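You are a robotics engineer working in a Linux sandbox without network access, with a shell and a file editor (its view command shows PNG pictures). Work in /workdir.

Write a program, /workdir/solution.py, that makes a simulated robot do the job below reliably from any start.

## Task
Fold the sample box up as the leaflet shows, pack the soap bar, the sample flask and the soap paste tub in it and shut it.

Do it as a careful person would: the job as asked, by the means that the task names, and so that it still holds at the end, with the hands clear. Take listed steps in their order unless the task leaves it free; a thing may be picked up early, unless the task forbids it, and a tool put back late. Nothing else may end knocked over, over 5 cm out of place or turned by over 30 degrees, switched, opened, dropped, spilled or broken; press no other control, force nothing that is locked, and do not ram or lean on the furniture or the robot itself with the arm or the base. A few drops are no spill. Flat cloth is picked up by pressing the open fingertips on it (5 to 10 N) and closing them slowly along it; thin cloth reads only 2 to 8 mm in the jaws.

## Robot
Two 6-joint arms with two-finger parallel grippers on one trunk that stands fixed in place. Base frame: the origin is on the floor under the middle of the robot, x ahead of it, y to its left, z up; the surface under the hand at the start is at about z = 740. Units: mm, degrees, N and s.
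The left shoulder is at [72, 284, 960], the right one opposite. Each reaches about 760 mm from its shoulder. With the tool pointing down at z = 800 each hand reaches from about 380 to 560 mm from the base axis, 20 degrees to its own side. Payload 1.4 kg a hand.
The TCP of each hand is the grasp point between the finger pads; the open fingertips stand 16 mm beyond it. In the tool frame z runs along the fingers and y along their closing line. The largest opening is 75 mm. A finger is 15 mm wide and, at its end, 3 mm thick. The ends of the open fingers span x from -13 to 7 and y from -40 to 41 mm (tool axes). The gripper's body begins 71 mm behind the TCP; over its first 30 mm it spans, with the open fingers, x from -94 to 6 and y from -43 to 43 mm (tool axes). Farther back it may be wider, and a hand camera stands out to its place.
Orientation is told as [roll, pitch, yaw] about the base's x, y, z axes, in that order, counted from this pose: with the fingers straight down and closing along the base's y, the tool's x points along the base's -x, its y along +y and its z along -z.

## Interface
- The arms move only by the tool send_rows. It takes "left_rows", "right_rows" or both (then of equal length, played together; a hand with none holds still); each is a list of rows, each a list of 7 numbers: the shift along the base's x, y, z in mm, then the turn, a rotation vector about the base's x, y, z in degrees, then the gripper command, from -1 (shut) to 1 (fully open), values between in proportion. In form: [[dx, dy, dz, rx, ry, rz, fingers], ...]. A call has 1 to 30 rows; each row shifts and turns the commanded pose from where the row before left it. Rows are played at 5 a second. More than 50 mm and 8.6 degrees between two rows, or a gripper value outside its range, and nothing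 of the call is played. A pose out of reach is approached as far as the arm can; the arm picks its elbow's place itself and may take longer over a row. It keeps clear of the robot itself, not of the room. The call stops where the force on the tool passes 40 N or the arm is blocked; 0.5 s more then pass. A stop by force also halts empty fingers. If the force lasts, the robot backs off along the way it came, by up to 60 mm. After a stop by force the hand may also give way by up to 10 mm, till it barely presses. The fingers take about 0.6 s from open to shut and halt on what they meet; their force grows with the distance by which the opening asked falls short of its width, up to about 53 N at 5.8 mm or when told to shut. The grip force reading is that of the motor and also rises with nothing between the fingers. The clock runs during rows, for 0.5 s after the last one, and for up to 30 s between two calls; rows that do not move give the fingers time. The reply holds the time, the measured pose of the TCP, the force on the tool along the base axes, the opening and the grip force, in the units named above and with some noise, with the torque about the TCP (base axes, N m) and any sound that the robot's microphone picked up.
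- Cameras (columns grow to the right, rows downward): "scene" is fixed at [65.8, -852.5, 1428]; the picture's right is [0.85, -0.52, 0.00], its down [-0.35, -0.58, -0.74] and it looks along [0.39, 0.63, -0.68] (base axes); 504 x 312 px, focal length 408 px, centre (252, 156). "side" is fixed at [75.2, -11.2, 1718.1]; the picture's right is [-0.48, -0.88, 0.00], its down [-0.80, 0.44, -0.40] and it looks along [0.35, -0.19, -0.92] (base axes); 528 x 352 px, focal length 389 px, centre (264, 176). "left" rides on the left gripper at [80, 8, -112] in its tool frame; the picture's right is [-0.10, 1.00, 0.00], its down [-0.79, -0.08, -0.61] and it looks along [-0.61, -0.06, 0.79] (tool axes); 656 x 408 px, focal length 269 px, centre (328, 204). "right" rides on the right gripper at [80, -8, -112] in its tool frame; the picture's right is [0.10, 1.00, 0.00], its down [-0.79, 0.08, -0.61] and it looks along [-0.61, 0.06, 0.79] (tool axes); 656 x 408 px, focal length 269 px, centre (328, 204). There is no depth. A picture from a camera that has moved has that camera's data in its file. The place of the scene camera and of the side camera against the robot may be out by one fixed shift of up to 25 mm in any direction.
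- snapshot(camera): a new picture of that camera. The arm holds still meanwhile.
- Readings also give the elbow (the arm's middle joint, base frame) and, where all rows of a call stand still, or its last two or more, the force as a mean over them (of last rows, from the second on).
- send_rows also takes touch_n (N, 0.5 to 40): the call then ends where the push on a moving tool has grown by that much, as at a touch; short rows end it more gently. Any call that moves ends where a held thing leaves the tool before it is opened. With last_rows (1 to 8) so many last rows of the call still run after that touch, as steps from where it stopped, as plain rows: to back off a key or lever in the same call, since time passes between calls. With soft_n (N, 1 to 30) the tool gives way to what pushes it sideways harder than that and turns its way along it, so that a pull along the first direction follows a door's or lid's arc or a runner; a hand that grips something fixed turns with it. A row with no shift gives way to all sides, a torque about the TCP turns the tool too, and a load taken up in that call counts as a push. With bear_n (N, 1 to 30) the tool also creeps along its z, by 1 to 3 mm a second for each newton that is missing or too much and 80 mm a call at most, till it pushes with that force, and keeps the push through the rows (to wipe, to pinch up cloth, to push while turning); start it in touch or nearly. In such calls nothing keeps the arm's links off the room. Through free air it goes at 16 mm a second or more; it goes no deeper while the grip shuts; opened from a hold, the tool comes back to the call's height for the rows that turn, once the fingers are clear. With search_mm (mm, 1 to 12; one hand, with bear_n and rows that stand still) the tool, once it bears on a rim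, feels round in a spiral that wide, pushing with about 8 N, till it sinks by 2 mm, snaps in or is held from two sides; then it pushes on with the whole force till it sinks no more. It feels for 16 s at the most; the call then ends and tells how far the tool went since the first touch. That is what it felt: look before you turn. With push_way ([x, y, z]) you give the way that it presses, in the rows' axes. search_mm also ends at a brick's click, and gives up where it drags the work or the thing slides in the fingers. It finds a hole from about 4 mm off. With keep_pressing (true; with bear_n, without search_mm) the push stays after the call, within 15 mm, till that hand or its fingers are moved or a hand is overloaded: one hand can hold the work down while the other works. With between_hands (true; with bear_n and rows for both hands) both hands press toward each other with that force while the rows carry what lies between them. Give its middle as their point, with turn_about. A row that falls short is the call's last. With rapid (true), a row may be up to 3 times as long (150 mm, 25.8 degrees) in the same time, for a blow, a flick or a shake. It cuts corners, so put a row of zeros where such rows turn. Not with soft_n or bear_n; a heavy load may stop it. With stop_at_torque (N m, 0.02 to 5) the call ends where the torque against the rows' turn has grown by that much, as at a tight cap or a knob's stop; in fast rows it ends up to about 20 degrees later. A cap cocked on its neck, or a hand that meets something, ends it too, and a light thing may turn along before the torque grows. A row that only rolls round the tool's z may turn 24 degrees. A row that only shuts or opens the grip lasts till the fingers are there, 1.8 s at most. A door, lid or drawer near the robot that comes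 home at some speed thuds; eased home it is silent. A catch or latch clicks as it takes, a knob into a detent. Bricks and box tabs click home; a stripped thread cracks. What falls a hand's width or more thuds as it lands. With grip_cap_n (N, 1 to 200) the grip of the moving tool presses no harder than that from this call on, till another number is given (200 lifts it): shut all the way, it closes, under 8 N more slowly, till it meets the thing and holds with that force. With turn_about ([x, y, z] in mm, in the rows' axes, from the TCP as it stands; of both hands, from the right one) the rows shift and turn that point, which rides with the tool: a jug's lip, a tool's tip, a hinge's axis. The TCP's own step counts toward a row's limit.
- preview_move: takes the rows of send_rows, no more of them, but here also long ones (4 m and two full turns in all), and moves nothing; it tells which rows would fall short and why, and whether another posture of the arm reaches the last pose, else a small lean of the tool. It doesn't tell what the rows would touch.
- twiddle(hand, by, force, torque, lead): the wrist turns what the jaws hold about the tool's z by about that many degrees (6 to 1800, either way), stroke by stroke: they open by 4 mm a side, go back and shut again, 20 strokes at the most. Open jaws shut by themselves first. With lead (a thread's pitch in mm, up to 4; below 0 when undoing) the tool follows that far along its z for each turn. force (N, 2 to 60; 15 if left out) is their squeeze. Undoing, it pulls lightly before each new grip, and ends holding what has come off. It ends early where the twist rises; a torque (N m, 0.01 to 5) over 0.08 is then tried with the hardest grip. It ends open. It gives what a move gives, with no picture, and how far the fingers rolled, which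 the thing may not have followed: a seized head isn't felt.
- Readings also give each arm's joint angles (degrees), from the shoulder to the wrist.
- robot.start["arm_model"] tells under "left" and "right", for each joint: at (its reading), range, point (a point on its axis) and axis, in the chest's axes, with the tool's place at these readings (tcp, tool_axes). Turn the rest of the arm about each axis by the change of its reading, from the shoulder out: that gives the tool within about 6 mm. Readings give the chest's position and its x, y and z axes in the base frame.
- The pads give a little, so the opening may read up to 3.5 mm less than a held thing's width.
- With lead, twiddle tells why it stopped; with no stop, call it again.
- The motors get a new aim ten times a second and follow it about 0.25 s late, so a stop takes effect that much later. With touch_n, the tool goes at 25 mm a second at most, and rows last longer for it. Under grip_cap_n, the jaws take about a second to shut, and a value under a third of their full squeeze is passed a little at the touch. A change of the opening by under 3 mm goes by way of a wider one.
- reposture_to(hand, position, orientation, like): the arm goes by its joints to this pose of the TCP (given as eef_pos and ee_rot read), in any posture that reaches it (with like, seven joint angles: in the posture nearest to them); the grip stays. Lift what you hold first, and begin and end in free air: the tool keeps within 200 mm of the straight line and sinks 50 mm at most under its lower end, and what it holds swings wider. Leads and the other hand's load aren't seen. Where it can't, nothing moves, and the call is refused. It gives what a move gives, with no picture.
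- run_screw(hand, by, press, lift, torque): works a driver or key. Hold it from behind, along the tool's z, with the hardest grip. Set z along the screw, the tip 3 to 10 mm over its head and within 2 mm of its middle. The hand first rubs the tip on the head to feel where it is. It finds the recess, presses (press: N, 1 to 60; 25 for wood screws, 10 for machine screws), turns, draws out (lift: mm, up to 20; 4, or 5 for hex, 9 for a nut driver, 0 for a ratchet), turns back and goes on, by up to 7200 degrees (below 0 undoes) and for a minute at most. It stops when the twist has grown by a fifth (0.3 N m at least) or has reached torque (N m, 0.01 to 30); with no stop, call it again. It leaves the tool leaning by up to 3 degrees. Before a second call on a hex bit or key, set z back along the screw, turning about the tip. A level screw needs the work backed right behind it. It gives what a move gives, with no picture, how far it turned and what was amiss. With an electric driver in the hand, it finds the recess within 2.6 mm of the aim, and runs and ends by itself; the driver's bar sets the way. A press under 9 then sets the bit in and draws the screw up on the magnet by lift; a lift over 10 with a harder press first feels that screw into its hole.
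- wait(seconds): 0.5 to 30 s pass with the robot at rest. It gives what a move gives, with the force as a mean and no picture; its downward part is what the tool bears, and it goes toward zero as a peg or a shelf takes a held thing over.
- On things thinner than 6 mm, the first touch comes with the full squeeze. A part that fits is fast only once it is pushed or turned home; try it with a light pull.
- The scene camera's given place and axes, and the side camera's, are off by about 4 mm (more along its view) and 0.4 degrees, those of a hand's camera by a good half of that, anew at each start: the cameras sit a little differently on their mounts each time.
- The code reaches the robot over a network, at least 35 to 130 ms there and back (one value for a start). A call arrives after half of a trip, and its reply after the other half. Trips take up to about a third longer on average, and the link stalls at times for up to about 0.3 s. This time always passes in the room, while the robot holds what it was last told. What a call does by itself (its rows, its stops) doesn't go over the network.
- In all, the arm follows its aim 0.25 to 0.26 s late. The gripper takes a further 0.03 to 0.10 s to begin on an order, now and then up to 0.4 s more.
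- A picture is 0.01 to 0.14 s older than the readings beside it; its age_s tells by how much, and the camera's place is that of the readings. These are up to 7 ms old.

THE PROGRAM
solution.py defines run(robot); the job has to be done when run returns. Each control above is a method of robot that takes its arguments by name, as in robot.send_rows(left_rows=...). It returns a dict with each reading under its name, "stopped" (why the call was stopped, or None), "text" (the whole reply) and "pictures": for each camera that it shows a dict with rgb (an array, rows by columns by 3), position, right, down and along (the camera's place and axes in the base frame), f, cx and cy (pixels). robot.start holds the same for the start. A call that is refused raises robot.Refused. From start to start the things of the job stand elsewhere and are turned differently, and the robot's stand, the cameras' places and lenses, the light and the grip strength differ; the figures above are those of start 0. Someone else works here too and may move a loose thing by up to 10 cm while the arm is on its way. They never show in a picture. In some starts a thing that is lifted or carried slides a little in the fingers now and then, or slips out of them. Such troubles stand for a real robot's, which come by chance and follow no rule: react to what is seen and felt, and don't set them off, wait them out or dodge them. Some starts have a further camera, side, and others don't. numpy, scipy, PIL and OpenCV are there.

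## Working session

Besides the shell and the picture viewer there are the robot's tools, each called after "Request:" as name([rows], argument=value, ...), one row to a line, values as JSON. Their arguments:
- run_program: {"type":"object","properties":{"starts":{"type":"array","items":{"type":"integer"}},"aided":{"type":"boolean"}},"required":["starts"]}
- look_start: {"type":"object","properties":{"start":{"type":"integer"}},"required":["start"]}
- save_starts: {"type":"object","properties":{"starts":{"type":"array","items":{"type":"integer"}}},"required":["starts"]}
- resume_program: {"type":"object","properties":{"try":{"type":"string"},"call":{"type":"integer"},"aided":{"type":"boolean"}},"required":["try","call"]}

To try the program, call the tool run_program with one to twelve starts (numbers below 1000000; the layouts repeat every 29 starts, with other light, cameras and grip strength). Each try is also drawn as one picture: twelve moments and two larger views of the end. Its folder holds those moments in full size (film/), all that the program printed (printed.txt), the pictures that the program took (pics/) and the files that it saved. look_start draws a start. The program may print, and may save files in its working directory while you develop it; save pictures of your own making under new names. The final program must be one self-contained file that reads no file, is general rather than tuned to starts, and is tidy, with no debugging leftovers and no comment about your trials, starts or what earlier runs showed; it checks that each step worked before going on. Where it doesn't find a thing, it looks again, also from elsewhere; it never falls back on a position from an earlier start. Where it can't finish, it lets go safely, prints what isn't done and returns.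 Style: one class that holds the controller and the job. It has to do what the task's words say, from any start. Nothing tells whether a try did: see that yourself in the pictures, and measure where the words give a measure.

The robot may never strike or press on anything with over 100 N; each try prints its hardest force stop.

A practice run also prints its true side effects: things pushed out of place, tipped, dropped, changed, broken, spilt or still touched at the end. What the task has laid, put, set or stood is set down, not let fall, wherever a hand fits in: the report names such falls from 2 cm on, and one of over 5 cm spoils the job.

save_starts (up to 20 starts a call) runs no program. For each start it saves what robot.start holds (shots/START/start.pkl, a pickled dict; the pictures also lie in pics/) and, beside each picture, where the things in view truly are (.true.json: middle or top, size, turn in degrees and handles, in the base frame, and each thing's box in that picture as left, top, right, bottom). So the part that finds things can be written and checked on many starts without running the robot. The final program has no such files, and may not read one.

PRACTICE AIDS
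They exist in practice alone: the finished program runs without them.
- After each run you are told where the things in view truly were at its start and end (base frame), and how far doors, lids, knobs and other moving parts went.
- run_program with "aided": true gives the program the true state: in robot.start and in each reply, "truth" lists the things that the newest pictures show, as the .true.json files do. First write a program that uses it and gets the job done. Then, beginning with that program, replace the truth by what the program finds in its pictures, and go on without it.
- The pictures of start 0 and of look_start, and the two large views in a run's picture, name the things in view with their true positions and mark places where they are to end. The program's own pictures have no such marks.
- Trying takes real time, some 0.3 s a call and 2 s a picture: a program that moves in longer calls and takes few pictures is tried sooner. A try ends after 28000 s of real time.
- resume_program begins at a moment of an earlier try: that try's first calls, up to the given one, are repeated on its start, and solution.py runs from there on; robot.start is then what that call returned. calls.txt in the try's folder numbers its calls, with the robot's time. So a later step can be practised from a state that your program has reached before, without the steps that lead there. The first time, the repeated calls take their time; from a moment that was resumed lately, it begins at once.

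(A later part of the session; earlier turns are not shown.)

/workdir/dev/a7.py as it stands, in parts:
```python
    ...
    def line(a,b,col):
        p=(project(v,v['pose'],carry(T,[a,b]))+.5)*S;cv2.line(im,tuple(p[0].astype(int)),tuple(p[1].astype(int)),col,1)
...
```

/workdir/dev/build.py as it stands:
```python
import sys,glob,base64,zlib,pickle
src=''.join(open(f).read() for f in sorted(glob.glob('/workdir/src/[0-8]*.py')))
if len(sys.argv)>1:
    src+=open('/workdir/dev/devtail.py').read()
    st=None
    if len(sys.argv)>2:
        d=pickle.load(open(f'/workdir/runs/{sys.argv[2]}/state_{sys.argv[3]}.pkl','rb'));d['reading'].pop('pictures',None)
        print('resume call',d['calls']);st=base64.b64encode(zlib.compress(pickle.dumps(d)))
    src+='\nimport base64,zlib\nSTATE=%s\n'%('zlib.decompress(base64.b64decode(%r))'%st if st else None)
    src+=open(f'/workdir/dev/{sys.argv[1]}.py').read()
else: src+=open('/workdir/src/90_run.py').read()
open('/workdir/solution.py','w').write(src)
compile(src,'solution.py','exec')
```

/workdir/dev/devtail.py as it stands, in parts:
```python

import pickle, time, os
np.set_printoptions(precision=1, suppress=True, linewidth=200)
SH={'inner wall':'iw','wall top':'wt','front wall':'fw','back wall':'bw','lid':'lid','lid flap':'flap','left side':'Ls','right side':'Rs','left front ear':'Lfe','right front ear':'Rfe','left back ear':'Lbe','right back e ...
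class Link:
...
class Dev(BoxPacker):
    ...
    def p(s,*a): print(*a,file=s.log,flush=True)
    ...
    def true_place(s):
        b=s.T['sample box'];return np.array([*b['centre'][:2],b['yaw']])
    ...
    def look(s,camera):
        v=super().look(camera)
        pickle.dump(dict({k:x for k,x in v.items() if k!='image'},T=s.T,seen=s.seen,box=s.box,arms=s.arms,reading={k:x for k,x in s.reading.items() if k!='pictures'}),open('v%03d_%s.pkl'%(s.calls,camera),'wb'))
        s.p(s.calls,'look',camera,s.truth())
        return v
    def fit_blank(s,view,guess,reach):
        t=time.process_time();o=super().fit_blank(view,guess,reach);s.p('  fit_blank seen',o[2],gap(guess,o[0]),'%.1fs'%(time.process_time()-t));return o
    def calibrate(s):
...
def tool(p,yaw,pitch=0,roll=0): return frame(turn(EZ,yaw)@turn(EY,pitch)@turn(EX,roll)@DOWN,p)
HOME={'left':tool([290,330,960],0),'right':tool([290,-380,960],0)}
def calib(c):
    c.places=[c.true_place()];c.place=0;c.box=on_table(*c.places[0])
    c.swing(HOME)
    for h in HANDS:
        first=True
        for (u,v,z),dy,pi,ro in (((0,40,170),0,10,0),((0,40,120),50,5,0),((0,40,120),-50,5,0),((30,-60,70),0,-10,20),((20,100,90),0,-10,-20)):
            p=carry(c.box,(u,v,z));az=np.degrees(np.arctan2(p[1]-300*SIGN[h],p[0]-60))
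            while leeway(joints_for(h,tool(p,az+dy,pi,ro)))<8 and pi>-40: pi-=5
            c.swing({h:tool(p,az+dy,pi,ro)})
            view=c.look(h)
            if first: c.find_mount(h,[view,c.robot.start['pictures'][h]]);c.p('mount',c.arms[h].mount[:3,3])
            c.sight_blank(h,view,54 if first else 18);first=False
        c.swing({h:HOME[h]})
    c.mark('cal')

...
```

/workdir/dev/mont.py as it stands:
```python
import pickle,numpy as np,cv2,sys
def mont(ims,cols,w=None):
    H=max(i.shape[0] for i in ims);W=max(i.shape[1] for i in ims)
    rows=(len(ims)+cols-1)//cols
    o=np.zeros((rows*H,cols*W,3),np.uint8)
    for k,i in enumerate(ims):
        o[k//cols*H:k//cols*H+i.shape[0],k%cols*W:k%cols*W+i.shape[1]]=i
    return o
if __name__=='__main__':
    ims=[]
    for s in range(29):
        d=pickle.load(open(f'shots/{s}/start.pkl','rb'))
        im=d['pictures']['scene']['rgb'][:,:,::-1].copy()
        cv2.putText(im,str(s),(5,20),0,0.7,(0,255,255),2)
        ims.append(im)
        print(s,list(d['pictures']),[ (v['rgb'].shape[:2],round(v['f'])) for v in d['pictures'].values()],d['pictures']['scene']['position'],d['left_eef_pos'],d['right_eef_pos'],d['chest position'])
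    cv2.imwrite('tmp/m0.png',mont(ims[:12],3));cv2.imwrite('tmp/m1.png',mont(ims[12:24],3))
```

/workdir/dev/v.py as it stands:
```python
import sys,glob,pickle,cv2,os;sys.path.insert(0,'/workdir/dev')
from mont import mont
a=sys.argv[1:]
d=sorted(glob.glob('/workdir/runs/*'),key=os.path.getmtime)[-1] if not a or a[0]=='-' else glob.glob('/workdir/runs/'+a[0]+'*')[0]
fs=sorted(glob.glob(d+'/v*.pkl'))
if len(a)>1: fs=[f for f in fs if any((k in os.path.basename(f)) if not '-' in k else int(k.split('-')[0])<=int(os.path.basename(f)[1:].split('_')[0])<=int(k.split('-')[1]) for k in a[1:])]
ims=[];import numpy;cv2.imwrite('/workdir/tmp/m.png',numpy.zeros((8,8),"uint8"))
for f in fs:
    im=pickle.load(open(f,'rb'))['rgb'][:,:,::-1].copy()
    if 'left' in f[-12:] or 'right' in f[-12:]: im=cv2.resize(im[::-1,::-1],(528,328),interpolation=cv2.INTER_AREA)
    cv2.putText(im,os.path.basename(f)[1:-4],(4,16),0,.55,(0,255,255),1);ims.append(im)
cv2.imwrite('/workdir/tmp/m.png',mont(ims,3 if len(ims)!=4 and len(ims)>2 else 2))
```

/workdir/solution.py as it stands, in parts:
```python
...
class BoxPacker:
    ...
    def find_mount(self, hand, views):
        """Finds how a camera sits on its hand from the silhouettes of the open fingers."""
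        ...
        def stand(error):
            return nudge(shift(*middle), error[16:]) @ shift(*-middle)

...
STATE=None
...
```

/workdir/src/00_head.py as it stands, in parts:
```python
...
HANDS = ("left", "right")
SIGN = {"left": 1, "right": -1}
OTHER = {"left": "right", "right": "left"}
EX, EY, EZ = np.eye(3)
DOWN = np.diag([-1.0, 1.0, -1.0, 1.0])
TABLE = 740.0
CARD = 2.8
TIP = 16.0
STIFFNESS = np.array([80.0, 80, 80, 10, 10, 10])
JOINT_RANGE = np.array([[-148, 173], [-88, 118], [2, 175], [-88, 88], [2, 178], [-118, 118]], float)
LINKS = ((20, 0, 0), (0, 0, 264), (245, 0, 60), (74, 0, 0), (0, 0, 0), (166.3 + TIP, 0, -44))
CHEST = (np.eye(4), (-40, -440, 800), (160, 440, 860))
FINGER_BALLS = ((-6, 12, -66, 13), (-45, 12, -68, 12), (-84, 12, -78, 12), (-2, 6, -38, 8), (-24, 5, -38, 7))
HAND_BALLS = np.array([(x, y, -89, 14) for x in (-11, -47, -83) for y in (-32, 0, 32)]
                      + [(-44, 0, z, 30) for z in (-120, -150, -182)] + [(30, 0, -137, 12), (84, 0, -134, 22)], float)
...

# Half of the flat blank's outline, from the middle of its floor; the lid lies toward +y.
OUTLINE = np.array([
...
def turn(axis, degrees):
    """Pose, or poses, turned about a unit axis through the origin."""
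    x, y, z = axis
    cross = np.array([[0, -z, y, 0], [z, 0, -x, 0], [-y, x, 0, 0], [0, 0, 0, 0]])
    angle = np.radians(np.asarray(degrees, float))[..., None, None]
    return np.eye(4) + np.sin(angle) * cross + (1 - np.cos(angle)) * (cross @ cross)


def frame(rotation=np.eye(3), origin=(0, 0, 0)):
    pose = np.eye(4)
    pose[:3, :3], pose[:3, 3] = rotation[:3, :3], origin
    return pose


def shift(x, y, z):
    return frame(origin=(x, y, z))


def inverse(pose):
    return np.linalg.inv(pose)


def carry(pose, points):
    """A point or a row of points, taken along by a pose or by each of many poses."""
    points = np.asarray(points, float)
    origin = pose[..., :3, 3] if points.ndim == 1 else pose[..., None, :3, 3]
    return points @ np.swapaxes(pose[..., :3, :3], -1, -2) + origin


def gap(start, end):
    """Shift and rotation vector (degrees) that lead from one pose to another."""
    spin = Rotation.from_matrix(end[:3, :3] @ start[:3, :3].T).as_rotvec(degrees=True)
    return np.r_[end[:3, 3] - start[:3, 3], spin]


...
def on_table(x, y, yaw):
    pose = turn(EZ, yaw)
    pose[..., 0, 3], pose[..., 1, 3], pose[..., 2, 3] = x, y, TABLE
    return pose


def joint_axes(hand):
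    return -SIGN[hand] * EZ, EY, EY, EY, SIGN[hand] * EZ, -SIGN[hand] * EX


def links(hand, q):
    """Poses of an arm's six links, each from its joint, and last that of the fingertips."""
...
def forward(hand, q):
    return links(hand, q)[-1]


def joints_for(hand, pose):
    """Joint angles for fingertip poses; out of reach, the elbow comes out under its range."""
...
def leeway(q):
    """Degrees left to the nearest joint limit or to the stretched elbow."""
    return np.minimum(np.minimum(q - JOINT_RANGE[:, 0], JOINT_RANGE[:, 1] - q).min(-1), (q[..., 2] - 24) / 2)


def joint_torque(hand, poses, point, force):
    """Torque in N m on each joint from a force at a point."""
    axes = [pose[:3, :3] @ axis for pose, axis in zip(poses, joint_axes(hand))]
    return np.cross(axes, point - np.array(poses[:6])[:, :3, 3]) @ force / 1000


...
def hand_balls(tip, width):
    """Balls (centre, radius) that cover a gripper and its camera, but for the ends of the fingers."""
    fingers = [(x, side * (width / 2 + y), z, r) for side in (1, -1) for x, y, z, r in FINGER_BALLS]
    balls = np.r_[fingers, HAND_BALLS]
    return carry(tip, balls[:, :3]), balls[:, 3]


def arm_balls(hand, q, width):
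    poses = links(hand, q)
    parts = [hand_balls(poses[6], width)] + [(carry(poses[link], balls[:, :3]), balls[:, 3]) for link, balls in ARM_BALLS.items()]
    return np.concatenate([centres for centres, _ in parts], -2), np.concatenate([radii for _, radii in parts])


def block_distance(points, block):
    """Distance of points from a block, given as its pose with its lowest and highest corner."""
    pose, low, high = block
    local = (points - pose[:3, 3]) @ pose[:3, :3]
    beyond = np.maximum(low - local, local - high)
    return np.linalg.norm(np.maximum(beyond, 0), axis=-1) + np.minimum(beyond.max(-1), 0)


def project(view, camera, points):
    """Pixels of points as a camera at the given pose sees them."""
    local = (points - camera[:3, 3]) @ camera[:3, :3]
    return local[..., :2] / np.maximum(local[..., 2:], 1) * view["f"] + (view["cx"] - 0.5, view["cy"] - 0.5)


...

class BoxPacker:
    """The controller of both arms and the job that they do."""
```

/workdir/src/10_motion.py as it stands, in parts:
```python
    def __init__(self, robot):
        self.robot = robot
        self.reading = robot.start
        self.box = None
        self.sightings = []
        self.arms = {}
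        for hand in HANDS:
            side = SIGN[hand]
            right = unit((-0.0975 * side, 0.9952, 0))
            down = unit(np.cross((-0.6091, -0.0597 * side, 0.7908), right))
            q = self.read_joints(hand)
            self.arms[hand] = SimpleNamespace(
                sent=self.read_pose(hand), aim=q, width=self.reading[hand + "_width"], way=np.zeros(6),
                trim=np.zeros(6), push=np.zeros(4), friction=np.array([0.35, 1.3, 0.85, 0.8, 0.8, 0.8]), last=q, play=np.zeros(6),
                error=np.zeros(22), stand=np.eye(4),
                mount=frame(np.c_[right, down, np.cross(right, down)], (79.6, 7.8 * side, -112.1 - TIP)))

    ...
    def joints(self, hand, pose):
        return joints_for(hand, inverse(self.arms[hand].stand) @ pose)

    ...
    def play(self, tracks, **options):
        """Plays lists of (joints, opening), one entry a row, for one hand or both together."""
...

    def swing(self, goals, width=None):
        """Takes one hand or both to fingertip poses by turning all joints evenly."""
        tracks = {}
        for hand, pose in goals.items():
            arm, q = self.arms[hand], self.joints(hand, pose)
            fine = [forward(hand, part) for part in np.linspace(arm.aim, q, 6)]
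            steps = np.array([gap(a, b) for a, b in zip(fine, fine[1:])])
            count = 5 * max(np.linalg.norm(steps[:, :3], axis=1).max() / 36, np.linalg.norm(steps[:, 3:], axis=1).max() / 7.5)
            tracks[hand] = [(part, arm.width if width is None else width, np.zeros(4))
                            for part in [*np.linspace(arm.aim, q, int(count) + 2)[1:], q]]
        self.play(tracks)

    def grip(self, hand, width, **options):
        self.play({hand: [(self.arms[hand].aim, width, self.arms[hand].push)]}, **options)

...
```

View /workdir/runs/023_start7/film.png

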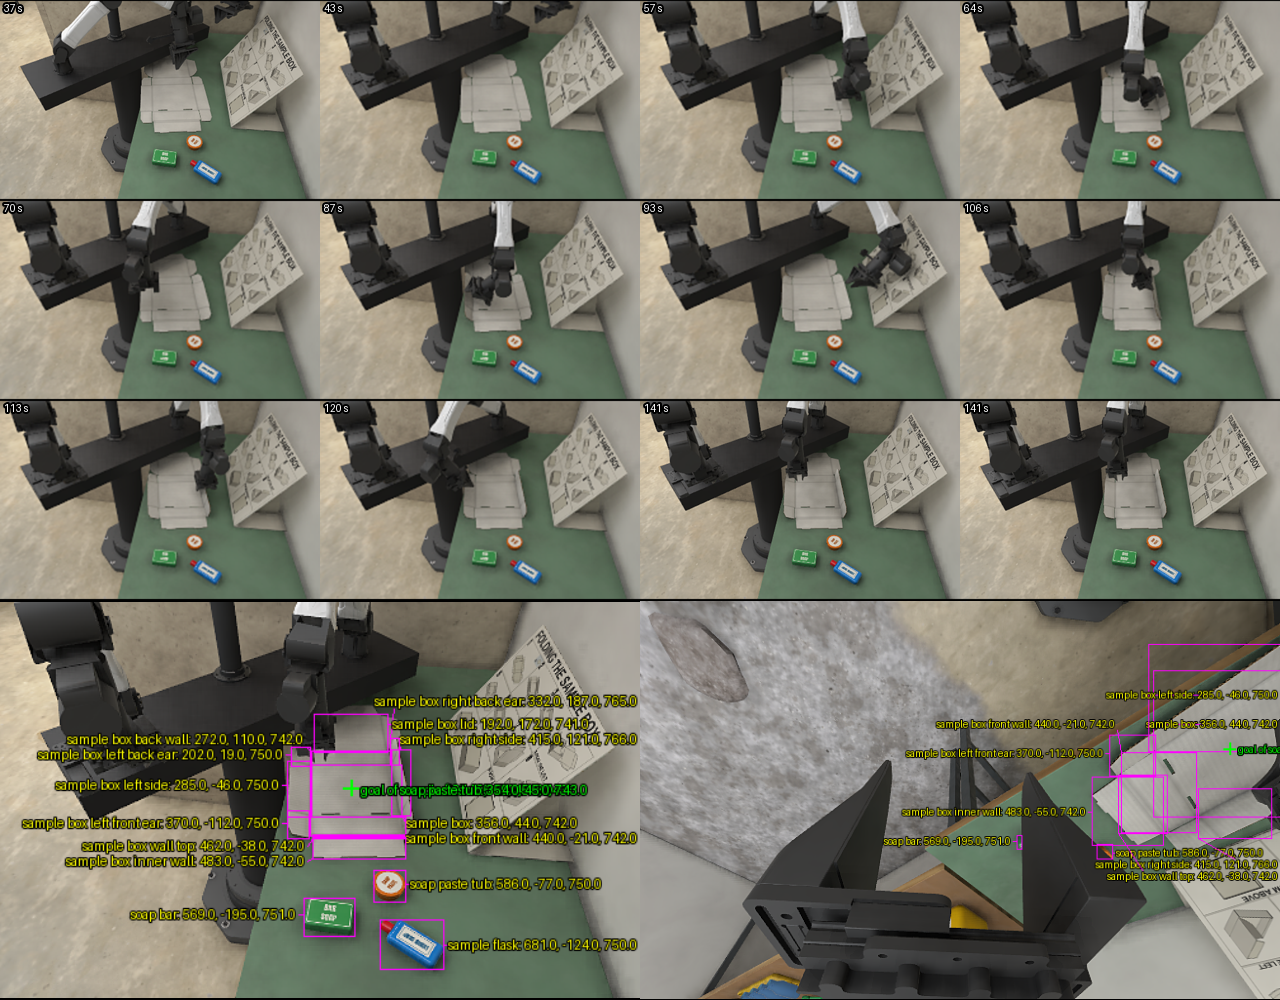

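```bash
cd /workdir && python3 - <<'E'
s=open('src/00_head.py').read()
i=s.index('class BoxPacker')
open('src/08_class.py','w').write(s[i:].replace("        self.sightings = []\n","        self.sightings = []\n        self.angles = dict.fromkeys(PANELS, 0.0)\n        self.room = []\n        self.items = {}\n"))
s=s[:i]
s=s.replace('''CHEST = (np.eye(4), (-40, -440, 800), (160, 440, 860))
''','''BODY = [(np.eye(4), (-50, -450, 790), (170, 450, 870)), (np.eye(4), (0, -45, 0), (105, 45, 1800)),
        (np.eye(4), (0, 240, 860), (120, 360, 1010)), (np.eye(4), (0, -360, 860), (120, -240, 1010))]
REST = np.array([0.0, -5, 95, 75, 90, 0])
''')
s=s.replace('''# Half of the flat''','''# Each panel: its parent, the middle of its crease, the way it lies from there, its half length and its width.
PANELS = {
    "left side": ("floor", (-91.5, 0), 180, 78.2, 49), "right side": ("floor", (91.5, 0), 0, 78.2, 49),
    "left front ear": ("left side", (-115.8, -78.2), -90, 22.7, 58.8),
    "right front ear": ("right side", (115.8, -78.2), -90, 22.7, 58.8),
    "left back ear": ("left side", (-115.8, 78.2), 90, 22.7, 55.3),
    "right back ear": ("right side", (115.8, 78.2), 90, 22.7, 55.3),
    "front wall": ("floor", (0, -81.5), -90, 90.5, 49.1), "wall top": ("front wall", (0, -130.6), -90, 87, 6.8),
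    "inner wall": ("wall top", (0, -137.4), -90, 87, 45.8), "back wall": ("floor", (0, 81.5), 90, 90.5, 49),
    "lid": ("back wall", (0, 130.5), 90, 87, 152.9), "lid flap": ("lid", (0, 283.4), 90, 80, 40.1),
    "left lid wing": ("lid", (-87, 207), 180, 69, 39), "right lid wing": ("lid", (87, 207), 0, 69, 39)}
# Half of the flat''')
s=s.replace('''def shift(x, y, z):
    return frame(origin=(x, y, z))
''','''def shift(x, y, z):
    pose = np.tile(np.eye(4), np.broadcast(x, y, z).shape + (1, 1))
    pose[..., 0, 3], pose[..., 1, 3], pose[..., 2, 3] = x, y, z
    return pose


def grid(*ranges):
    """All combinations of the ranges' values, as one flat array for each range."""
    return [part.ravel().astype(float) for part in np.meshgrid(*ranges, indexing="ij")]
''')
s=s.replace('''    pose = turn(EZ, yaw)
    pose[..., 0, 3], pose[..., 1, 3], pose[..., 2, 3] = x, y, TABLE
    return pose
''','''    return shift(x, y, TABLE) @ turn(EZ, yaw)
''')
s=s.replace('''    axes = [pose[:3, :3] @ axis for pose, axis in zip(poses, joint_axes(hand))]
    return np.cross(axes, point - np.array(poses[:6])[:, :3, 3]) @ force / 1000
''','''    return np.stack([(np.cross(pose[..., :3, :3] @ axis, point - pose[..., :3, 3]) * force).sum(-1)
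                     for pose, axis in zip(poses, joint_axes(hand))], -1) / 1000
''')
s=s.replace('''    fingers = [(x, side * (width / 2 + y), z, r) for side in (1, -1) for x, y, z, r in FINGER_BALLS]
    balls = np.r_[fingers, HAND_BALLS]
    return carry(tip, balls[:, :3]), balls[:, 3]
''','''    fingers = [carry(tip @ shift(0, side * width / 2, 0), FINGER_BALLS[:, :3] * (1, side, 1)) for side in (1, -1)]
    return (np.concatenate(fingers + [carry(tip, HAND_BALLS[:, :3])], -2),
            np.r_[FINGER_BALLS[:, 3], FINGER_BALLS[:, 3], HAND_BALLS[:, 3]])
''')
s=s.replace("FINGER_BALLS = ((-6, 12, -66, 13), (-45, 12, -68, 12), (-84, 12, -78, 12), (-2, 6, -38, 8), (-24, 5, -38, 7))","FINGER_BALLS = np.array([(-6, 12, -66, 13), (-45, 12, -68, 12), (-84, 12, -78, 12), (-2, 6, -38, 8), (-24, 5, -38, 7)], float)")
s=s.replace('''def project(''','''def clearance(balls, blocks):
    """Least distance between a set of balls, or each of many sets, and some blocks."""
    centres, radii = balls
    return np.min([(block_distance(centres, block) - radii).min(-1) for block in blocks], 0, initial=999)


def ball_distance(balls, others):
    """Least distance between each set of balls and one other set."""
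    (centres, radii), (points, sizes) = balls, others
    squares = (centres ** 2).sum(-1)[..., None] - 2 * centres @ points.T + (points ** 2).sum(-1)
    return (np.sqrt(np.abs(squares)) - radii[:, None] - sizes).min((-1, -2))


def flat_crease(name):
    """A crease's frame on the flat blank: x along it, y toward its panel, z up."""
    _, middle, way, _, _ = PANELS[name]
    return shift(*middle, CARD / 2) @ turn(EZ, way - 90)


def folded(angles):
    """For each panel, the pose that takes it from the flat blank to where the folds put it."""
    poses = {"floor": np.eye(4)}
    for name, (parent, *_) in PANELS.items():
        poses[name] = poses[parent] @ flat_crease(name) @ turn(EX, angles[name]) @ inverse(flat_crease(name))
    return poses


def project(''')
open('src/00_head.py','w').write(s)
E
cat > src/30_plan.py <<'E'
    # ---- planning

    def crease(self, name):
        """A crease's frame in the box, as the panels now stand."""
        return folded(self.angles)[PANELS[name][0]] @ flat_crease(name)

    def loose_blocks(self, box, but=()):
        """The raised panels and the samples, as blocks."""
        poses, blocks = folded(self.angles), []
        for name, (_, _, _, half, width) in PANELS.items():
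            pose = poses[name] @ flat_crease(name)
            if name not in but and max(pose[2, 3], carry(pose, width * EY)[2]) > 12:
                blocks.append((box @ pose, (-half, 0, -CARD / 2), (half, width, CARD / 2)))
        return blocks + [(item.pose, -item.size / 2, item.size / 2) for name, item in self.items.items() if name not in but]

    def room_left(self, balls, blocks):
        """Room between an arm and the robot's body, the furniture and some more blocks."""
        return np.minimum(clearance(balls, BODY + self.room + blocks), (balls[0][..., 2] - balls[1]).min(-1) - TABLE)

    def ways_for(self, hand, stroke, box):
        """The ways in which a hand can do a stroke, the best first."""
        poses = box @ stroke.bases[:, None, None] @ stroke.keys @ stroke.grips[:, None]
        q = self.joints(hand, poses)
        free = leeway(q).min(-1)
        base, grip = np.nonzero(free > 5)
        if not len(base):
            return []
        q, free = q[base, grip], free[base, grip]
        balls = arm_balls(hand, q, stroke.widths)
        room = self.room_left(balls, self.loose_blocks(box, stroke.touches)).min(-1)
        pushing = np.any(stroke.pushes, 1)
        if pushing.any():
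            chain = links(hand, q[:, pushing])
            forces = carry(box @ stroke.bases[base] * (1, 1, 1, 0), stroke.pushes[pushing])
            sent = q[:, pushing] + np.degrees(joint_torque(hand, chain, chain[6][..., :3, 3], forces) / STIFFNESS)
            room = np.minimum(room, clearance(arm_balls(hand, sent, stroke.widths[pushing]), BODY).min(-1) + 4)
            free = np.minimum(free, leeway(sent).min(-1) + 3)
        cost = (stroke.base_costs[base] + stroke.grip_costs[grip]
                + 3 * np.clip(1 - free / 15, 0, 1) ** 2 + 3 * np.clip(1 - room / 20, 0, 1) ** 2)
        return [SimpleNamespace(hand=hand, base=stroke.bases[base[i]], grip=stroke.grips[grip[i]], cost=cost[i],
                                balls=(balls[0][i].reshape(-1, 3), np.tile(balls[1], len(stroke.keys))))
                for i in np.argsort(cost) if room[i] > 4 and free[i] > 5]

    def plan(self, stroke, box, spots=None):
        """The best way to do a stroke; with spots, also the way for the other hand to hold the box down on one."""
        best = None
        for hand in HANDS:
            ways = self.ways_for(hand, stroke, box)[:25]
            if ways and spots is not None:
                holds = self.ways_for(OTHER[hand], hold_stroke(spots), box)
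                holds = holds[:40] + holds[40::len(holds) // 80 + 1]
                ways = [self.with_hold(way, holds) for way in ways[:5] + ways[5::4]] if holds else []
            best = min(filter(None, ways + [best]), key=lambda way: way.cost, default=None)
        return best

    @staticmethod
    def with_hold(way, holds):
        apart = ball_distance((np.array([hold.balls[0] for hold in holds]), holds[0].balls[1]), way.balls)
        cost = [hold.cost for hold in holds] + 3 * np.clip(1 - apart / 60, 0, 1) ** 2 + 99 * (apart < 20)
        way.hold, way.cost = holds[cost.argmin()], way.cost + cost.min()
        return way if cost.min() < 99 else None

    def travel(self, hand, goal, width=None):
        """Takes an arm to joint angles on a way round all that is known to be there."""
        arm, other = self.arms[hand], self.arms[OTHER[hand]]
        width = arm.width if width is None else width
        blocks = self.loose_blocks(self.box) if self.box is not None else []
        others = arm_balls(OTHER[hand], other.aim, other.width)

        def room(q):
            centres, radii = arm_balls(hand, q, max(width, arm.width))
            tips = carry(forward(hand, q), np.outer((1, -1), max(width, arm.width) / 2 * EY))
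            balls = np.concatenate([centres, tips], -2), np.r_[radii, 8, 8]
            return np.minimum(self.room_left(balls, blocks), ball_distance(balls, others) - 10)

        def length(starts, ends):
            q = np.linspace(*np.broadcast_arrays(starts, ends), 16)
            spare = np.min([room(end) - 3 + np.abs(q - end).max(-1) / 3 for end in (arm.aim, goal)], 0)
            lack = np.maximum(np.minimum(spare, 22) - room(q), 0).max(0)
            return np.linalg.norm((q[-1] - q[0]) * (1, 1, 1, 0.6, 0.6, 0.4), axis=-1) + 100 * lack

        stops = [goal]
        if length(arm.aim, goal) > np.linalg.norm(goal - arm.aim) + 1:
            part, up, back = grid((0, 0.3, 0.7, 1), (40, 100, 170, 240), (0, 0.5))
            between = arm.aim + np.outer(part, goal - arm.aim)
            nodes = joints_for(hand, shift(0, 0, up) @ forward(hand, between + np.outer(back, (0, 1, 1, 1, 1, 0)) * (REST - between)))
            nodes = np.clip(nodes, JOINT_RANGE[:, 0] + (5, 5, 35, 5, 5, 5), JOINT_RANGE[:, 1] - 5)
            first, last = length(arm.aim, nodes), length(nodes, goal)
            a, b = np.array(grid(np.argsort(first)[:12], np.argsort(last)[:12]), int)
            best = np.argmin(first[a] + length(nodes[a], nodes[b]) + last[b])
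            stops = [nodes[a[best]], nodes[b[best]], goal]
        self.swing(hand, stops, width)

E
python3 - <<'E'
s=open('/workdir/src/10_motion.py').read()
i=s.index('    def swing(');j=s.index('    def grip(')
s=s[:i]+'''    def swing(self, hand, stops, width):
        """Takes an arm through sets of joint angles by turning all joints evenly."""
        arm, rows = self.arms[hand], []
        for start, end in zip([arm.aim, *stops], stops):
            fine = forward(hand, np.linspace(start, end, 6))
            steps = np.array([gap(a, b) for a, b in zip(fine, fine[1:])])
            count = 5 * max(np.linalg.norm(steps[:, :3], axis=1).max() / 32, np.linalg.norm(steps[:, 3:], axis=1).max() / 7.5)
            rows += [*np.linspace(start, end, int(count) + 2)[1:], end]
        arm.trim = np.zeros(6)
        self.play({hand: [(q, width, np.zeros(4)) for q in rows]})

'''+s[j:]
open('/workdir/src/10_motion.py','w').write(s)
E
cat > src/05_strokes.py <<'E'
def make_stroke(bases, base_costs, grips, keys, touches=()):
    """What a hand has to do: for one base and one grip, its fingertips pass base @ key @ grip for all keys.

    A key is a pose, an opening and a push in the base's axes; grips come with their costs.
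    """
    poses, widths, pushes = (np.array(part, float) for part in zip(*keys))
    return SimpleNamespace(bases=np.array(bases), base_costs=np.array(base_costs), grips=grips[0], grip_costs=grips[1],
                           keys=poses, widths=widths, pushes=pushes, touches=touches)


def jaw_grips(pitches=range(-40, 41, 10)):
    """Hands that point down and close along y, pitched about that line."""
    pitch, flip = grid(pitches, (0, 180))
    return shift(0, 0, 5.5 * np.abs(np.sin(np.radians(pitch)))) @ turn(EY, pitch) @ turn(EZ, flip) @ DOWN, (pitch / 30) ** 2


def stick_grips(leans, yaws=range(0, 360, 45)):
    """Shut hands that point down or lean in any direction."""
    lean, way, yaw = grid(leans, range(0, 360, 30), yaws)
    keep = (lean > 0) | (way == 0)
    return (turn(EZ, way) @ turn(EY, lean) @ turn(EZ, yaw - way) @ DOWN)[keep], (lean[keep] / 40) ** 2


def hold_stroke(spots):
    """Pressing the shut fingertips on one of some spots (x, y, z, cost) of the box."""
    x, y, z, cost = np.array(spots, float).T
    return make_stroke(shift(x, y, z), cost, stick_grips((0, 20, 40), range(0, 360, 60)), [(np.eye(4), 0, -HOLD * EZ)])


def lift_pose(tilt, width, height=0):
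    """Jaws across a panel, tilted about the fingertip that stands in its crease."""
    return shift(0, -3.5, height) @ turn(EX, tilt) @ shift(0, width / 2, 0)


def sweep_pose(name, angle, radius):
    """Where a pad's end is that pushes a panel to an angle: on its edge at first, then on its face."""
    sine, cosine = np.sin(np.radians(angle)), np.cos(np.radians(angle))
    reach = PANELS[name][4] if angle < 90 else radius
    return shift(0, reach * cosine + CARD / 2 * sine, max(1.5, reach * sine - CARD / 2 * cosine - (reach - radius)))


def sweep_push(name, angle, radius):
    """The push that holds a freshly folded panel at an angle."""
    force = CREASE * 2 * PANELS[name][3] * np.clip((angle - 12) / 40, 0, 1)
    if angle < 90:
        return -force / PANELS[name][4] / np.sin(np.radians(max(angle, 20))) * EY
    return force / radius * turn(EX, angle)[:3, 2]


E
python3 - <<'E'
s=open('/workdir/src/00_head.py').read()
s=s.replace("TIP = 16.0\n","TIP = 16.0\nHOLD = 20.0\nCREASE = 1.3\nFREE = np.zeros(3)\n")
open('/workdir/src/00_head.py','w').write(s)
s=open('/workdir/dev/devtail.py').read()
s=s.replace("c.swing(HOME)","[c.travel(h,REST) for h in HANDS]").replace("c.swing({h:tool(p,az+dy,pi,ro)})","c.travel(h,c.joints(h,tool(p,az+dy,pi,ro)))").replace("c.swing({h:HOME[h]})","c.travel(h,REST)")
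s+='''
def trueroom(c):
    t=c.T.get('box folding leaflet')
    if t:
        P=on_table(*t['centre'][:2],(t['yaw']+90+30)%180-30)
        c.room=[(P@shift(-96,0,0)@turn(EY,36),(-15,-225,-10),(200,225,345)),(P,(85,-2000,-800),(900,2000,2000))]
    else: c.p('no leaflet')
    for n in ('soap bar','sample flask','soap paste tub'):
        if n in c.T:
            t=c.T[n];c.items[n]=SimpleNamespace(pose=getattr(c,'off',np.eye(4))@shift(*t['centre'])@turn(EZ,t['yaw']),size=np.array(t['size']))
def show(c,w):
    for x in (w,getattr(w,'hold',None)):
        if x: R=(x.base@x.grip);c.p('  way',x.hand,'cost %.2f'%x.cost,'base',x.base[:3,3],'z',R[:3,2],'x',R[:3,0])
'''
open('/workdir/dev/devtail.py','w').write(s)
E
cat > dev/f0.py <<'E'
def run(robot):
    c=Dev(robot,STATE)
    c.box=on_table(*c.true_place())
    for h in HANDS: c.travel(h,REST)
    c.look('scene')
    if 'side' in robot.start['pictures']: c.look('side')
    for h in HANDS:
        for yaw in ((-30,20) if h=='left' else (-10,40)):
            c.travel(h,np.array([-SIGN[h]*yaw,-15,75,80,90,0.]));c.look(h)
    pickle.dump(c.T,open('T.pkl','wb'))
E
python3 dev/build.py f0 && python3 -c "
exec(open('solution.py').read())
print(forward('left',REST), forward('left',np.array([0,-15,75,80,90,0.])))
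print(clearance(arm_balls('left',REST,75),BODY))"
```

```text
[[  -1.     0.     0.3  325.8]
 [   0.     1.     0.   300. ]
 [  -0.3    0.    -1.  1024. ]
 [   0.     0.     0.     1. ]] [[  -0.8    0.     0.6  324.9]
 [   0.     1.     0.   300. ]
 [  -0.6    0.    -0.8 1164.8]
 [   0.     0.     0.     1. ]]
47.46725773284447
```

```bash
cd /workdir && cat > dev/f0.py <<'E'
def run(robot):
    c=Dev(robot,STATE)
    c.box=on_table(*c.true_place())
    for h in HANDS: c.travel(h,REST)
    c.look('scene')
    if 'side' in robot.start['pictures']: c.look('side')
    for h in HANDS:
        for yaw in ((-30,20) if h=='left' else (-10,40)):
            c.travel(h,np.array([-SIGN[h]*yaw,5,85,85,90,0.]));c.look(h)
        c.travel(h,REST)
    trueroom(c)
    calib(c)
E
python3 dev/build.py f0
```

```text
(no output)
```

Request:
run_program(starts=[4], aided=true)

```text
start 4: the program crashed; ended at 0 s after 0 calls; force stops 0; side effects: none; picture: runs/026_start4/film.png
truly, at the start (base frame, mm): sample box middle [429.0, -103.0, 741.0], turned -19.0 degrees; soap bar middle [389.0, -431.0, 751.0], turned -106.0 degrees; sample box inside top [429.0, -102.0, 743.0], turned -19.0 degrees; sample flask middle [642.0, -351.0, 750.0], turned -21.0 degrees; soap paste tub middle [586.0, -465.0, 750.0], turned 20.0 degrees; sample box left side middle [319.0, -67.0, 741.0], turned to 0.0 degrees (shut 90.0, open 0.0); sample box left back ear middle [352.0, 34.0, 741.0], turned to 0.0 degrees (shut 90.0, open 0.0); sample box inner wall middle [377.0, -257.0, 741.0], turned to 0.0 degrees (shut 90.0, open 0.0); sample box left front ear middle [285.0, -168.0, 741.0], turned to -0.0 degrees (shut 90.0, open 0.0); sample box wall top middle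 [386.0, -231.0, 741.0], turned to -0.0 degrees (shut 90.0, open 0.0); sample box left lid wing middle [395.0, 130.0, 741.0], turned to 0.0 degrees (shut 90.0, open 0.0); sample box back wall middle [462.0, -3.0, 741.0], turned to -0.0 degrees (shut 90.0, open 0.0); sample box front wall middle [395.0, -204.0, 741.0], turned to -0.0 degrees (shut 90.0, open 0.0); sample box right front ear middle [505.0, -242.0, 741.0], turned to -0.0 degrees (shut 90.0, open 0.0); sample box lid middle [495.0, 93.0, 741.0], turned to 0.0 degrees (shut 90.0, open 0.0); sample box right side middle [539.0, -140.0, 741.0], turned to 0.0 degrees (shut 90.0, open 0.0)
truly, at the end (base frame, mm): sample box middle [429.0, -103.0, 741.0], turned -19.0 degrees; soap bar middle [389.0, -431.0, 751.0], turned -106.0 degrees; sample box inside top [429.0, -102.0, 743.0], turned -19.0 degrees; sample flask middle [642.0, -351.0, 750.0], turned -21.0 degrees; soap paste tub middle [586.0, -465.0, 750.0], turned 20.0 degrees; sample box left side middle [319.0, -67.0, 741.0], turned to 0.0 degrees (shut 90.0, open 0.0); sample box left back ear middle [352.0, 34.0, 741.0], turned to 0.0 degrees (shut 90.0, open 0.0); sample box inner wall middle [377.0, -257.0, 741.0], turned to 0.0 degrees (shut 90.0, open 0.0); sample box left front ear middle [285.0, -168.0, 741.0], turned to -0.0 degrees (shut 90.0, open 0.0); sample box wall top middle [386.0, -231.0, 741.0], turned to -0.0 degrees (shut 90.0, open 0.0); sample box left lid wing middle [395.0, 130.0, 741.0], turned to 0.0 degrees (shut 90.0, open 0.0); sample box back wall middle [462.0, -3.0, 741.0], turned to -0.0 degrees (shut 90.0, open 0.0); sample box front wall middle [395.0, -204.0, 741.0], turned to -0.0 degrees (shut 90.0, open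 0.0); sample box right front ear middle [505.0, -242.0, 741.0], turned to -0.0 degrees (shut 90.0, open 0.0); sample box lid middle [495.0, 93.0, 741.0], turned to 0.0 degrees (shut 90.0, open 0.0); sample box right side middle [539.0, -140.0, 741.0], turned to 0.0 degrees (shut 90.0, open 0.0)
truly, parts that move: sample box left side turns from 90 (shut) to 0 (open) degrees: 0 at the start, 0 to 0 on the way, 0 at the end; sample box left back ear turns from 90 (shut) to 0 (open) degrees: 0 at the start, 0 to 0 on the way, 0 at the end; sample box inner wall turns from 90 (shut) to 0 (open) degrees: 0 at the start, 0 to 0 on the way, 0 at the end; sample box left front ear turns from 90 (shut) to 0 (open) degrees: -0 at the start, -0 to -0 on the way, -0 at the end; sample box wall top turns from 90 (shut) to 0 (open) degrees: -0 at the start, -0 to -0 on the way, -0 at the end; sample box left lid wing turns from 90 (shut) to 0 (open) degrees: 0 at the start, 0 to 0 on the way, 0 at the end; sample box back wall turns from 90 (shut) to 0 (open) degrees: -0 at the start, -0 to -0 on the way, -0 at the end; sample box front wall turns from 90 (shut) to 0 (open) degrees: -0 at the start, -0 to -0 on the way, -0 at the end
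Traceback (most recent call last):
  File "solution.py", line 786, in run
    for h in HANDS: c.travel(h,REST)
                    ~~~~~~~~^^^^^^^^
  File "solution.py", line 661, in travel
    blocks = self.loose_blocks(self.box) if self.box is not None else []
             ~~~~~~~~~~~~~~~~~^^^^^^^^^^
  File "solution.py", line 603, in loose_blocks
    poses, blocks = folded(self.angles), []
                           ^^^^^^^^^^^
AttributeError: 'Dev' object has no attribute 'angles'
```

```bash
cd /workdir && dev/l | cut -c1-180; python3 dev/v.py - 0-15
```

```text
/workdir/runs/026_start4Traceback (most recent call last):
  File "/workdir/dev/v.py", line 12, in <module>
    cv2.imwrite('/workdir/tmp/m.png',mont(ims,3 if len(ims)!=4 and len(ims)>2 else 2))
                                     ~~~~^^^^^^^^^^^^^^^^^^^^^^^^^^^^^^^^^^^^^^^^^^^^
  File "/workdir/dev/mont.py", line 3, in mont
    H=max(i.shape[0] for i in ims);W=max(i.shape[1] for i in ims)
ValueError: max() iterable argument is empty
```

View /workdir/tmp/m.png

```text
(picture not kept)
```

```bash
cd /workdir && wc -l src/*; grep -n "class BoxPacker" src/*; head -14 src/08_class.py; grep -n "def __init__" solution.py
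```

```text
  251 src/00_head.py
   49 src/05_strokes.py
    3 src/08_class.py
  142 src/10_motion.py
  149 src/20_calib.py
   93 src/30_plan.py
  687 total
src/08_class.py:1:class BoxPacker:
class BoxPacker:
    """The controller of both arms and the job that they do."""

304:    def __init__(self, robot):
693:    def __init__(s, robot, owner): s.r=robot; s.o=owner; s.start=robot.start; s.Refused=robot.Refused
704:    def __init__(s, robot, state=None):
```

```bash
cd /workdir && sed -i 's/^        self.sightings = \[\]$/        self.sightings = []\n        self.angles = dict.fromkeys(PANELS, 0.0)\n        self.room = []\n        self.items = {}/' src/10_motion.py && cat > dev/dry.py <<'E'
# kinematic stub: python3 dev/dry.py [start]  (runs solution.py in tmp/dry)
import sys,os,pickle,copy,numpy as np,time,traceback
from scipy.spatial.transform import Rotation as Ro
k=int(sys.argv[1]) if len(sys.argv)>1 else 4
os.makedirs('/workdir/tmp/dry',exist_ok=True);os.chdir('/workdir/tmp/dry')
G={'DRY':True};exec(compile(open('/workdir/solution.py').read(),'/workdir/solution.py','exec'),G)
class R:
    Refused=RuntimeError
    def __init__(s):
        s.start=pickle.load(open(f'/workdir/shots/{k}/start.pkl','rb'));s.start['truth']=list(pickle.load(open('/workdir/dev/true.pkl','rb'))[k][3].values())
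        s.r=dict(s.start,stopped=None,text='')
        if G.get('STATE'):
            st=pickle.loads(G['STATE']);s.r.update(st['reading']);s.r['truth']=list(st['T'].values())
            for h,a in st['arms'].items(): s.r[h+'_eef_pos']=a.sent[:3,3];s.r[h+'_ee_rot']=Ro.from_matrix((a.sent@G['DOWN'])[:3,:3]).as_euler('xyz',degrees=True)
    def send_rows(s,**o):
        for h in('left','right'):
            for r in o.get(h+'_rows',[]):
                s.r[h+'_eef_pos']=np.add(s.r[h+'_eef_pos'],r[:3]);s.r[h+'_width']=(r[6]+1)*37.5
                s.r[h+'_ee_rot']=(Ro.from_rotvec(r[3:6],degrees=True)*Ro.from_euler('xyz',s.r[h+'_ee_rot'],degrees=True)).as_euler('xyz',degrees=True)
        return dict(s.r)
    def snapshot(s,**o): return dict(s.r)
    wait=snapshot
t=time.time()
try: G['run'](R());print('dry ok %.0fs'%(time.time()-t))
except Exception: print(''.join(traceback.format_exc().splitlines(True)[-9:]));open('/workdir/solution.py','w').write('syntax error')
E
python3 - <<'E'
s=open('/workdir/dev/devtail.py').read()
s=s.replace("import pickle, time, os\n","import pickle, time, os\nDRY=globals().get('DRY')\n")
s=s.replace("    def fit_blank(s,view,guess,reach):\n","    def find_mount(s,*a):\n        if not DRY: super().find_mount(*a)\n    def fit_blank(s,view,guess,reach):\n        if DRY: return guess,0,0\n")
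open('/workdir/dev/devtail.py','w').write(s)
E
python3 dev/build.py f0; python3 dev/dry.py 4
```

```text
dry ok 1s
```

Request:
run_program(starts=[4], aided=true)

```text
start 4: the program ran to its end; ended at 75 s after 38 calls; force stops 0; side effects: none; picture: runs/027_start4/film.png
truly, at the start (base frame, mm): sample box middle [429.0, -103.0, 741.0], turned -19.0 degrees; soap bar middle [389.0, -431.0, 751.0], turned -106.0 degrees; sample box inside top [429.0, -102.0, 743.0], turned -19.0 degrees; sample flask middle [642.0, -351.0, 750.0], turned -21.0 degrees; soap paste tub middle [586.0, -465.0, 750.0], turned 20.0 degrees; sample box left side middle [319.0, -67.0, 741.0], turned to 0.0 degrees (shut 90.0, open 0.0); sample box left back ear middle [352.0, 34.0, 741.0], turned to 0.0 degrees (shut 90.0, open 0.0); sample box inner wall middle [377.0, -257.0, 741.0], turned to 0.0 degrees (shut 90.0, open 0.0); sample box left front ear middle [285.0, -168.0, 741.0], turned to -0.0 degrees (shut 90.0, open 0.0); sample box wall top middle [386.0, -231.0, 741.0], turned to -0.0 degrees (shut 90.0, open 0.0); sample box left lid wing middle [395.0, 130.0, 741.0], turned to 0.0 degrees (shut 90.0, open 0.0); sample box back wall middle [462.0, -3.0, 741.0], turned to -0.0 degrees (shut 90.0, open 0.0); sample box front wall middle [395.0, -204.0, 741.0], turned to -0.0 degrees (shut 90.0, open 0.0); sample box right front ear middle [505.0, -242.0, 741.0], turned to -0.0 degrees (shut 90.0, open 0.0); sample box lid middle [495.0, 93.0, 741.0], turned to 0.0 degrees (shut 90.0, open 0.0); sample box right side middle [539.0, -140.0, 741.0], turned to 0.0 degrees (shut 90.0, open 0.0)
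truly, at the end (base frame, mm): sample box middle [429.0, -103.0, 741.0], turned -19.0 degrees; soap bar middle [389.0, -431.0, 751.0], turned -106.0 degrees; sample box inside top [429.0, -102.0, 743.0], turned -19.0 degrees; sample flask middle [642.0, -351.0, 750.0], turned -21.0 degrees; soap paste tub middle [586.0, -465.0, 750.0], turned 20.0 degrees; sample box inner wall middle [377.0, -257.0, 741.0], turned to 0.0 degrees (shut 90.0, open 0.0); sample box wall top middle [386.0, -231.0, 741.0], turned to -0.0 degrees (shut 90.0, open 0.0); sample box front wall middle [395.0, -204.0, 741.0], turned to -0.0 degrees (shut 90.0, open 0.0); sample box left front ear middle [285.0, -168.0, 741.0], turned to -0.0 degrees (shut 90.0, open 0.0); sample box left lid wing middle [395.0, 130.0, 741.0], turned to 0.0 degrees (shut 90.0, open 0.0); sample box right front ear middle [505.0, -242.0, 741.0], turned to -0.0 degrees (shut 90.0, open 0.0); sample box lid flap middle [525.0, 185.0, 741.0], turned to 0.0 degrees (shut 90.0, open 0.0); sample box left side middle [319.0, -67.0, 741.0], turned to 0.0 degrees (shut 90.0, open 0.0); sample box right side middle [539.0, -140.0, 741.0], turned to 0.0 degrees (shut 90.0, open 0.0); sample box lid middle [495.0, 93.0, 741.0], turned to 0.0 degrees (shut 90.0, open 0.0); sample box left back ear middle [352.0, 34.0, 741.0], turned to 0.0 degrees (shut 90.0, open 0.0)
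truly, parts that move: sample box left side turns from 90 (shut) to 0 (open) degrees: 0 at the start, 0 to 0 on the way, 0 at the end; sample box left back ear turns from 90 (shut) to 0 (open) degrees: 0 at the start, 0 to 0 on the way, 0 at the end; sample box inner wall turns from 90 (shut) to 0 (open) degrees: 0 at the start, 0 to 0 on the way, 0 at the end; sample box left front ear turns from 90 (shut) to 0 (open) degrees: -0 at the start, -0 to -0 on the way, -0 at the end; sample box wall top turns from 90 (shut) to 0 (open) degrees: -0 at the start, -0 to -0 on the way, -0 at the end; sample box left lid wing turns from 90 (shut) to 0 (open) degrees: 0 at the start, 0 to 0 on the way, 0 at the end; sample box back wall turns from 90 (shut) to 0 (open) degrees: -0 at the start, -0 to -0 on the way, -0 at the end; sample box front wall turns from 90 (shut) to 0 (open) degrees: -0 at the start, -0 to -0 on the way, -0 at the end
```

```bash
cd /workdir && dev/l | cut -c1-180 | grep -v aim; python3 dev/v.py - 0-15
```

```text
/workdir/runs/027_start4
3 look scene box(429 -103 741 y-19 t0)
4 look side box(429 -103 741 y-19 t0)
6 look left box(429 -103 741 y-19 t0)
8 look left box(429 -103 741 y-19 t0)
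11 look right box(429 -103 741 y-19 t0)
13 look right box(429 -103 741 y-19 t0)
no leaflet
18 look left box(429 -103 741 y-19 t0)
mount [  76.8    5.9 -124.2]
  fit_blank seen 690 [-2.7  2.3 -3.3  3.   2.7  1.4] 0.2s
  calib [ 427.2 -106.7  -20.3] rms 0.20 [ 0.   0.6  0.4  2.   1.3 -0.5] [ 0. -0. -0. -0.  0.  0.]
20 look left box(429 -103 741 y-19 t0)
  fit_blank seen 636 [ 5.9 10.6  1.8 -0.6  0.5 -0.9] 0.2s
  calib [ 421.  -112.6  -19. ] rms 0.79 [0.  0.1 0.5 3.1 0.6 0.4] [ 0.  0.  0. -0.  0. -0.]
22 look left box(429 -103 741 y-19 t0)
  fit_blank seen 450 [ 0.5  3.9  1.5  0.1  0.1 -0.2] 0.2s
  calib [ 422.7 -114.6  -18.5] rms 0.82 [0.  0.1 0.7 3.  0.6 0.9] [-0. -0. -0.  0. -0.  0.]
24 look left box(429 -103 741 y-19 t0)
  fit_blank seen 456 [ 5.   1.8 -2.5 -0.1  0.5 -0.5] 0.2s
  calib [ 421.3 -115.8  -18.6] rms 0.82 [ 0.  -0.3  0.1  4.  -0.1  1.1] [-0. -0. -0.  0.  0. -0.]
26 look left box(429 -103 741 y-19 t0)
  fit_blank seen 594 [-4.  -2.9  2.2  0.1 -0.5  0.7] 0.2s
  calib [ 422.4 -114.8  -18.9] rms 0.82 [ 0.  -0.2  0.1  3.9 -0.3  0.9] [-0. -0. -0. -0.  0. -0.]
29 look right box(429 -103 741 y-19 t0)
mount [  76.4   -5.4 -127.5]
  fit_blank seen 714 [  2.5 -12.5   1.3  -1.5   0.6   0.8] 0.3s
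  calib [ 422.5 -114.1  -18.9] rms 0.79 [-0.  -0.2  0.1  3.9 -0.3  0.9] [ 0.1  0.1  0.3  1.   0.5 -0.7]
31 look right box(429 -103 741 y-19 t0)
  fit_blank seen 456 [ 3.4  0.8  2.1  0.2 -0.  -0. ] 0.2s
  calib [ 422.3 -110.6  -18.8] rms 0.79 [-0.1 -0.2  0.1  3.9 -0.3  0.9] [-0.1 -0.9  0.6  2.1  0.5 -1. ]
33 look right box(429 -103 741 y-19 t0)
  fit_blank seen 618 [-0.9 -0.7 -2.9 -0.4  0.2 -0.2] 0.2s
  calib [ 423.5 -109.7  -18.7] rms 0.82 [-0.1 -0.2  0.1  3.9 -0.3  0.9] [-0.1 -0.5  0.5  1.6  1.2 -1. ]
35 look right box(429 -103 741 y-19 t0)
  fit_blank seen 738 [ 1.5 -0.9  1.8  0.5 -0.7  0.5] 0.2s
  calib [ 424.  -108.9  -18.5] rms 0.84 [-0.2 -0.2  0.2  3.9 -0.3  0.9] [-0.2 -0.4  0.   1.8  0.5 -1.5]
37 look right box(429 -103 741 y-19 t0)
  fit_blank seen 528 [ 0.1 -1.1  1.2 -0.2  0.4  0.6] 0.2s
  calib [ 424.3 -107.8  -18.5] rms 0.87 [-0.2 -0.2  0.2  3.9 -0.3  0.9] [-0.1 -0.3 -0.2  1.9  0.4 -1.6]
MARK cal call 38
```

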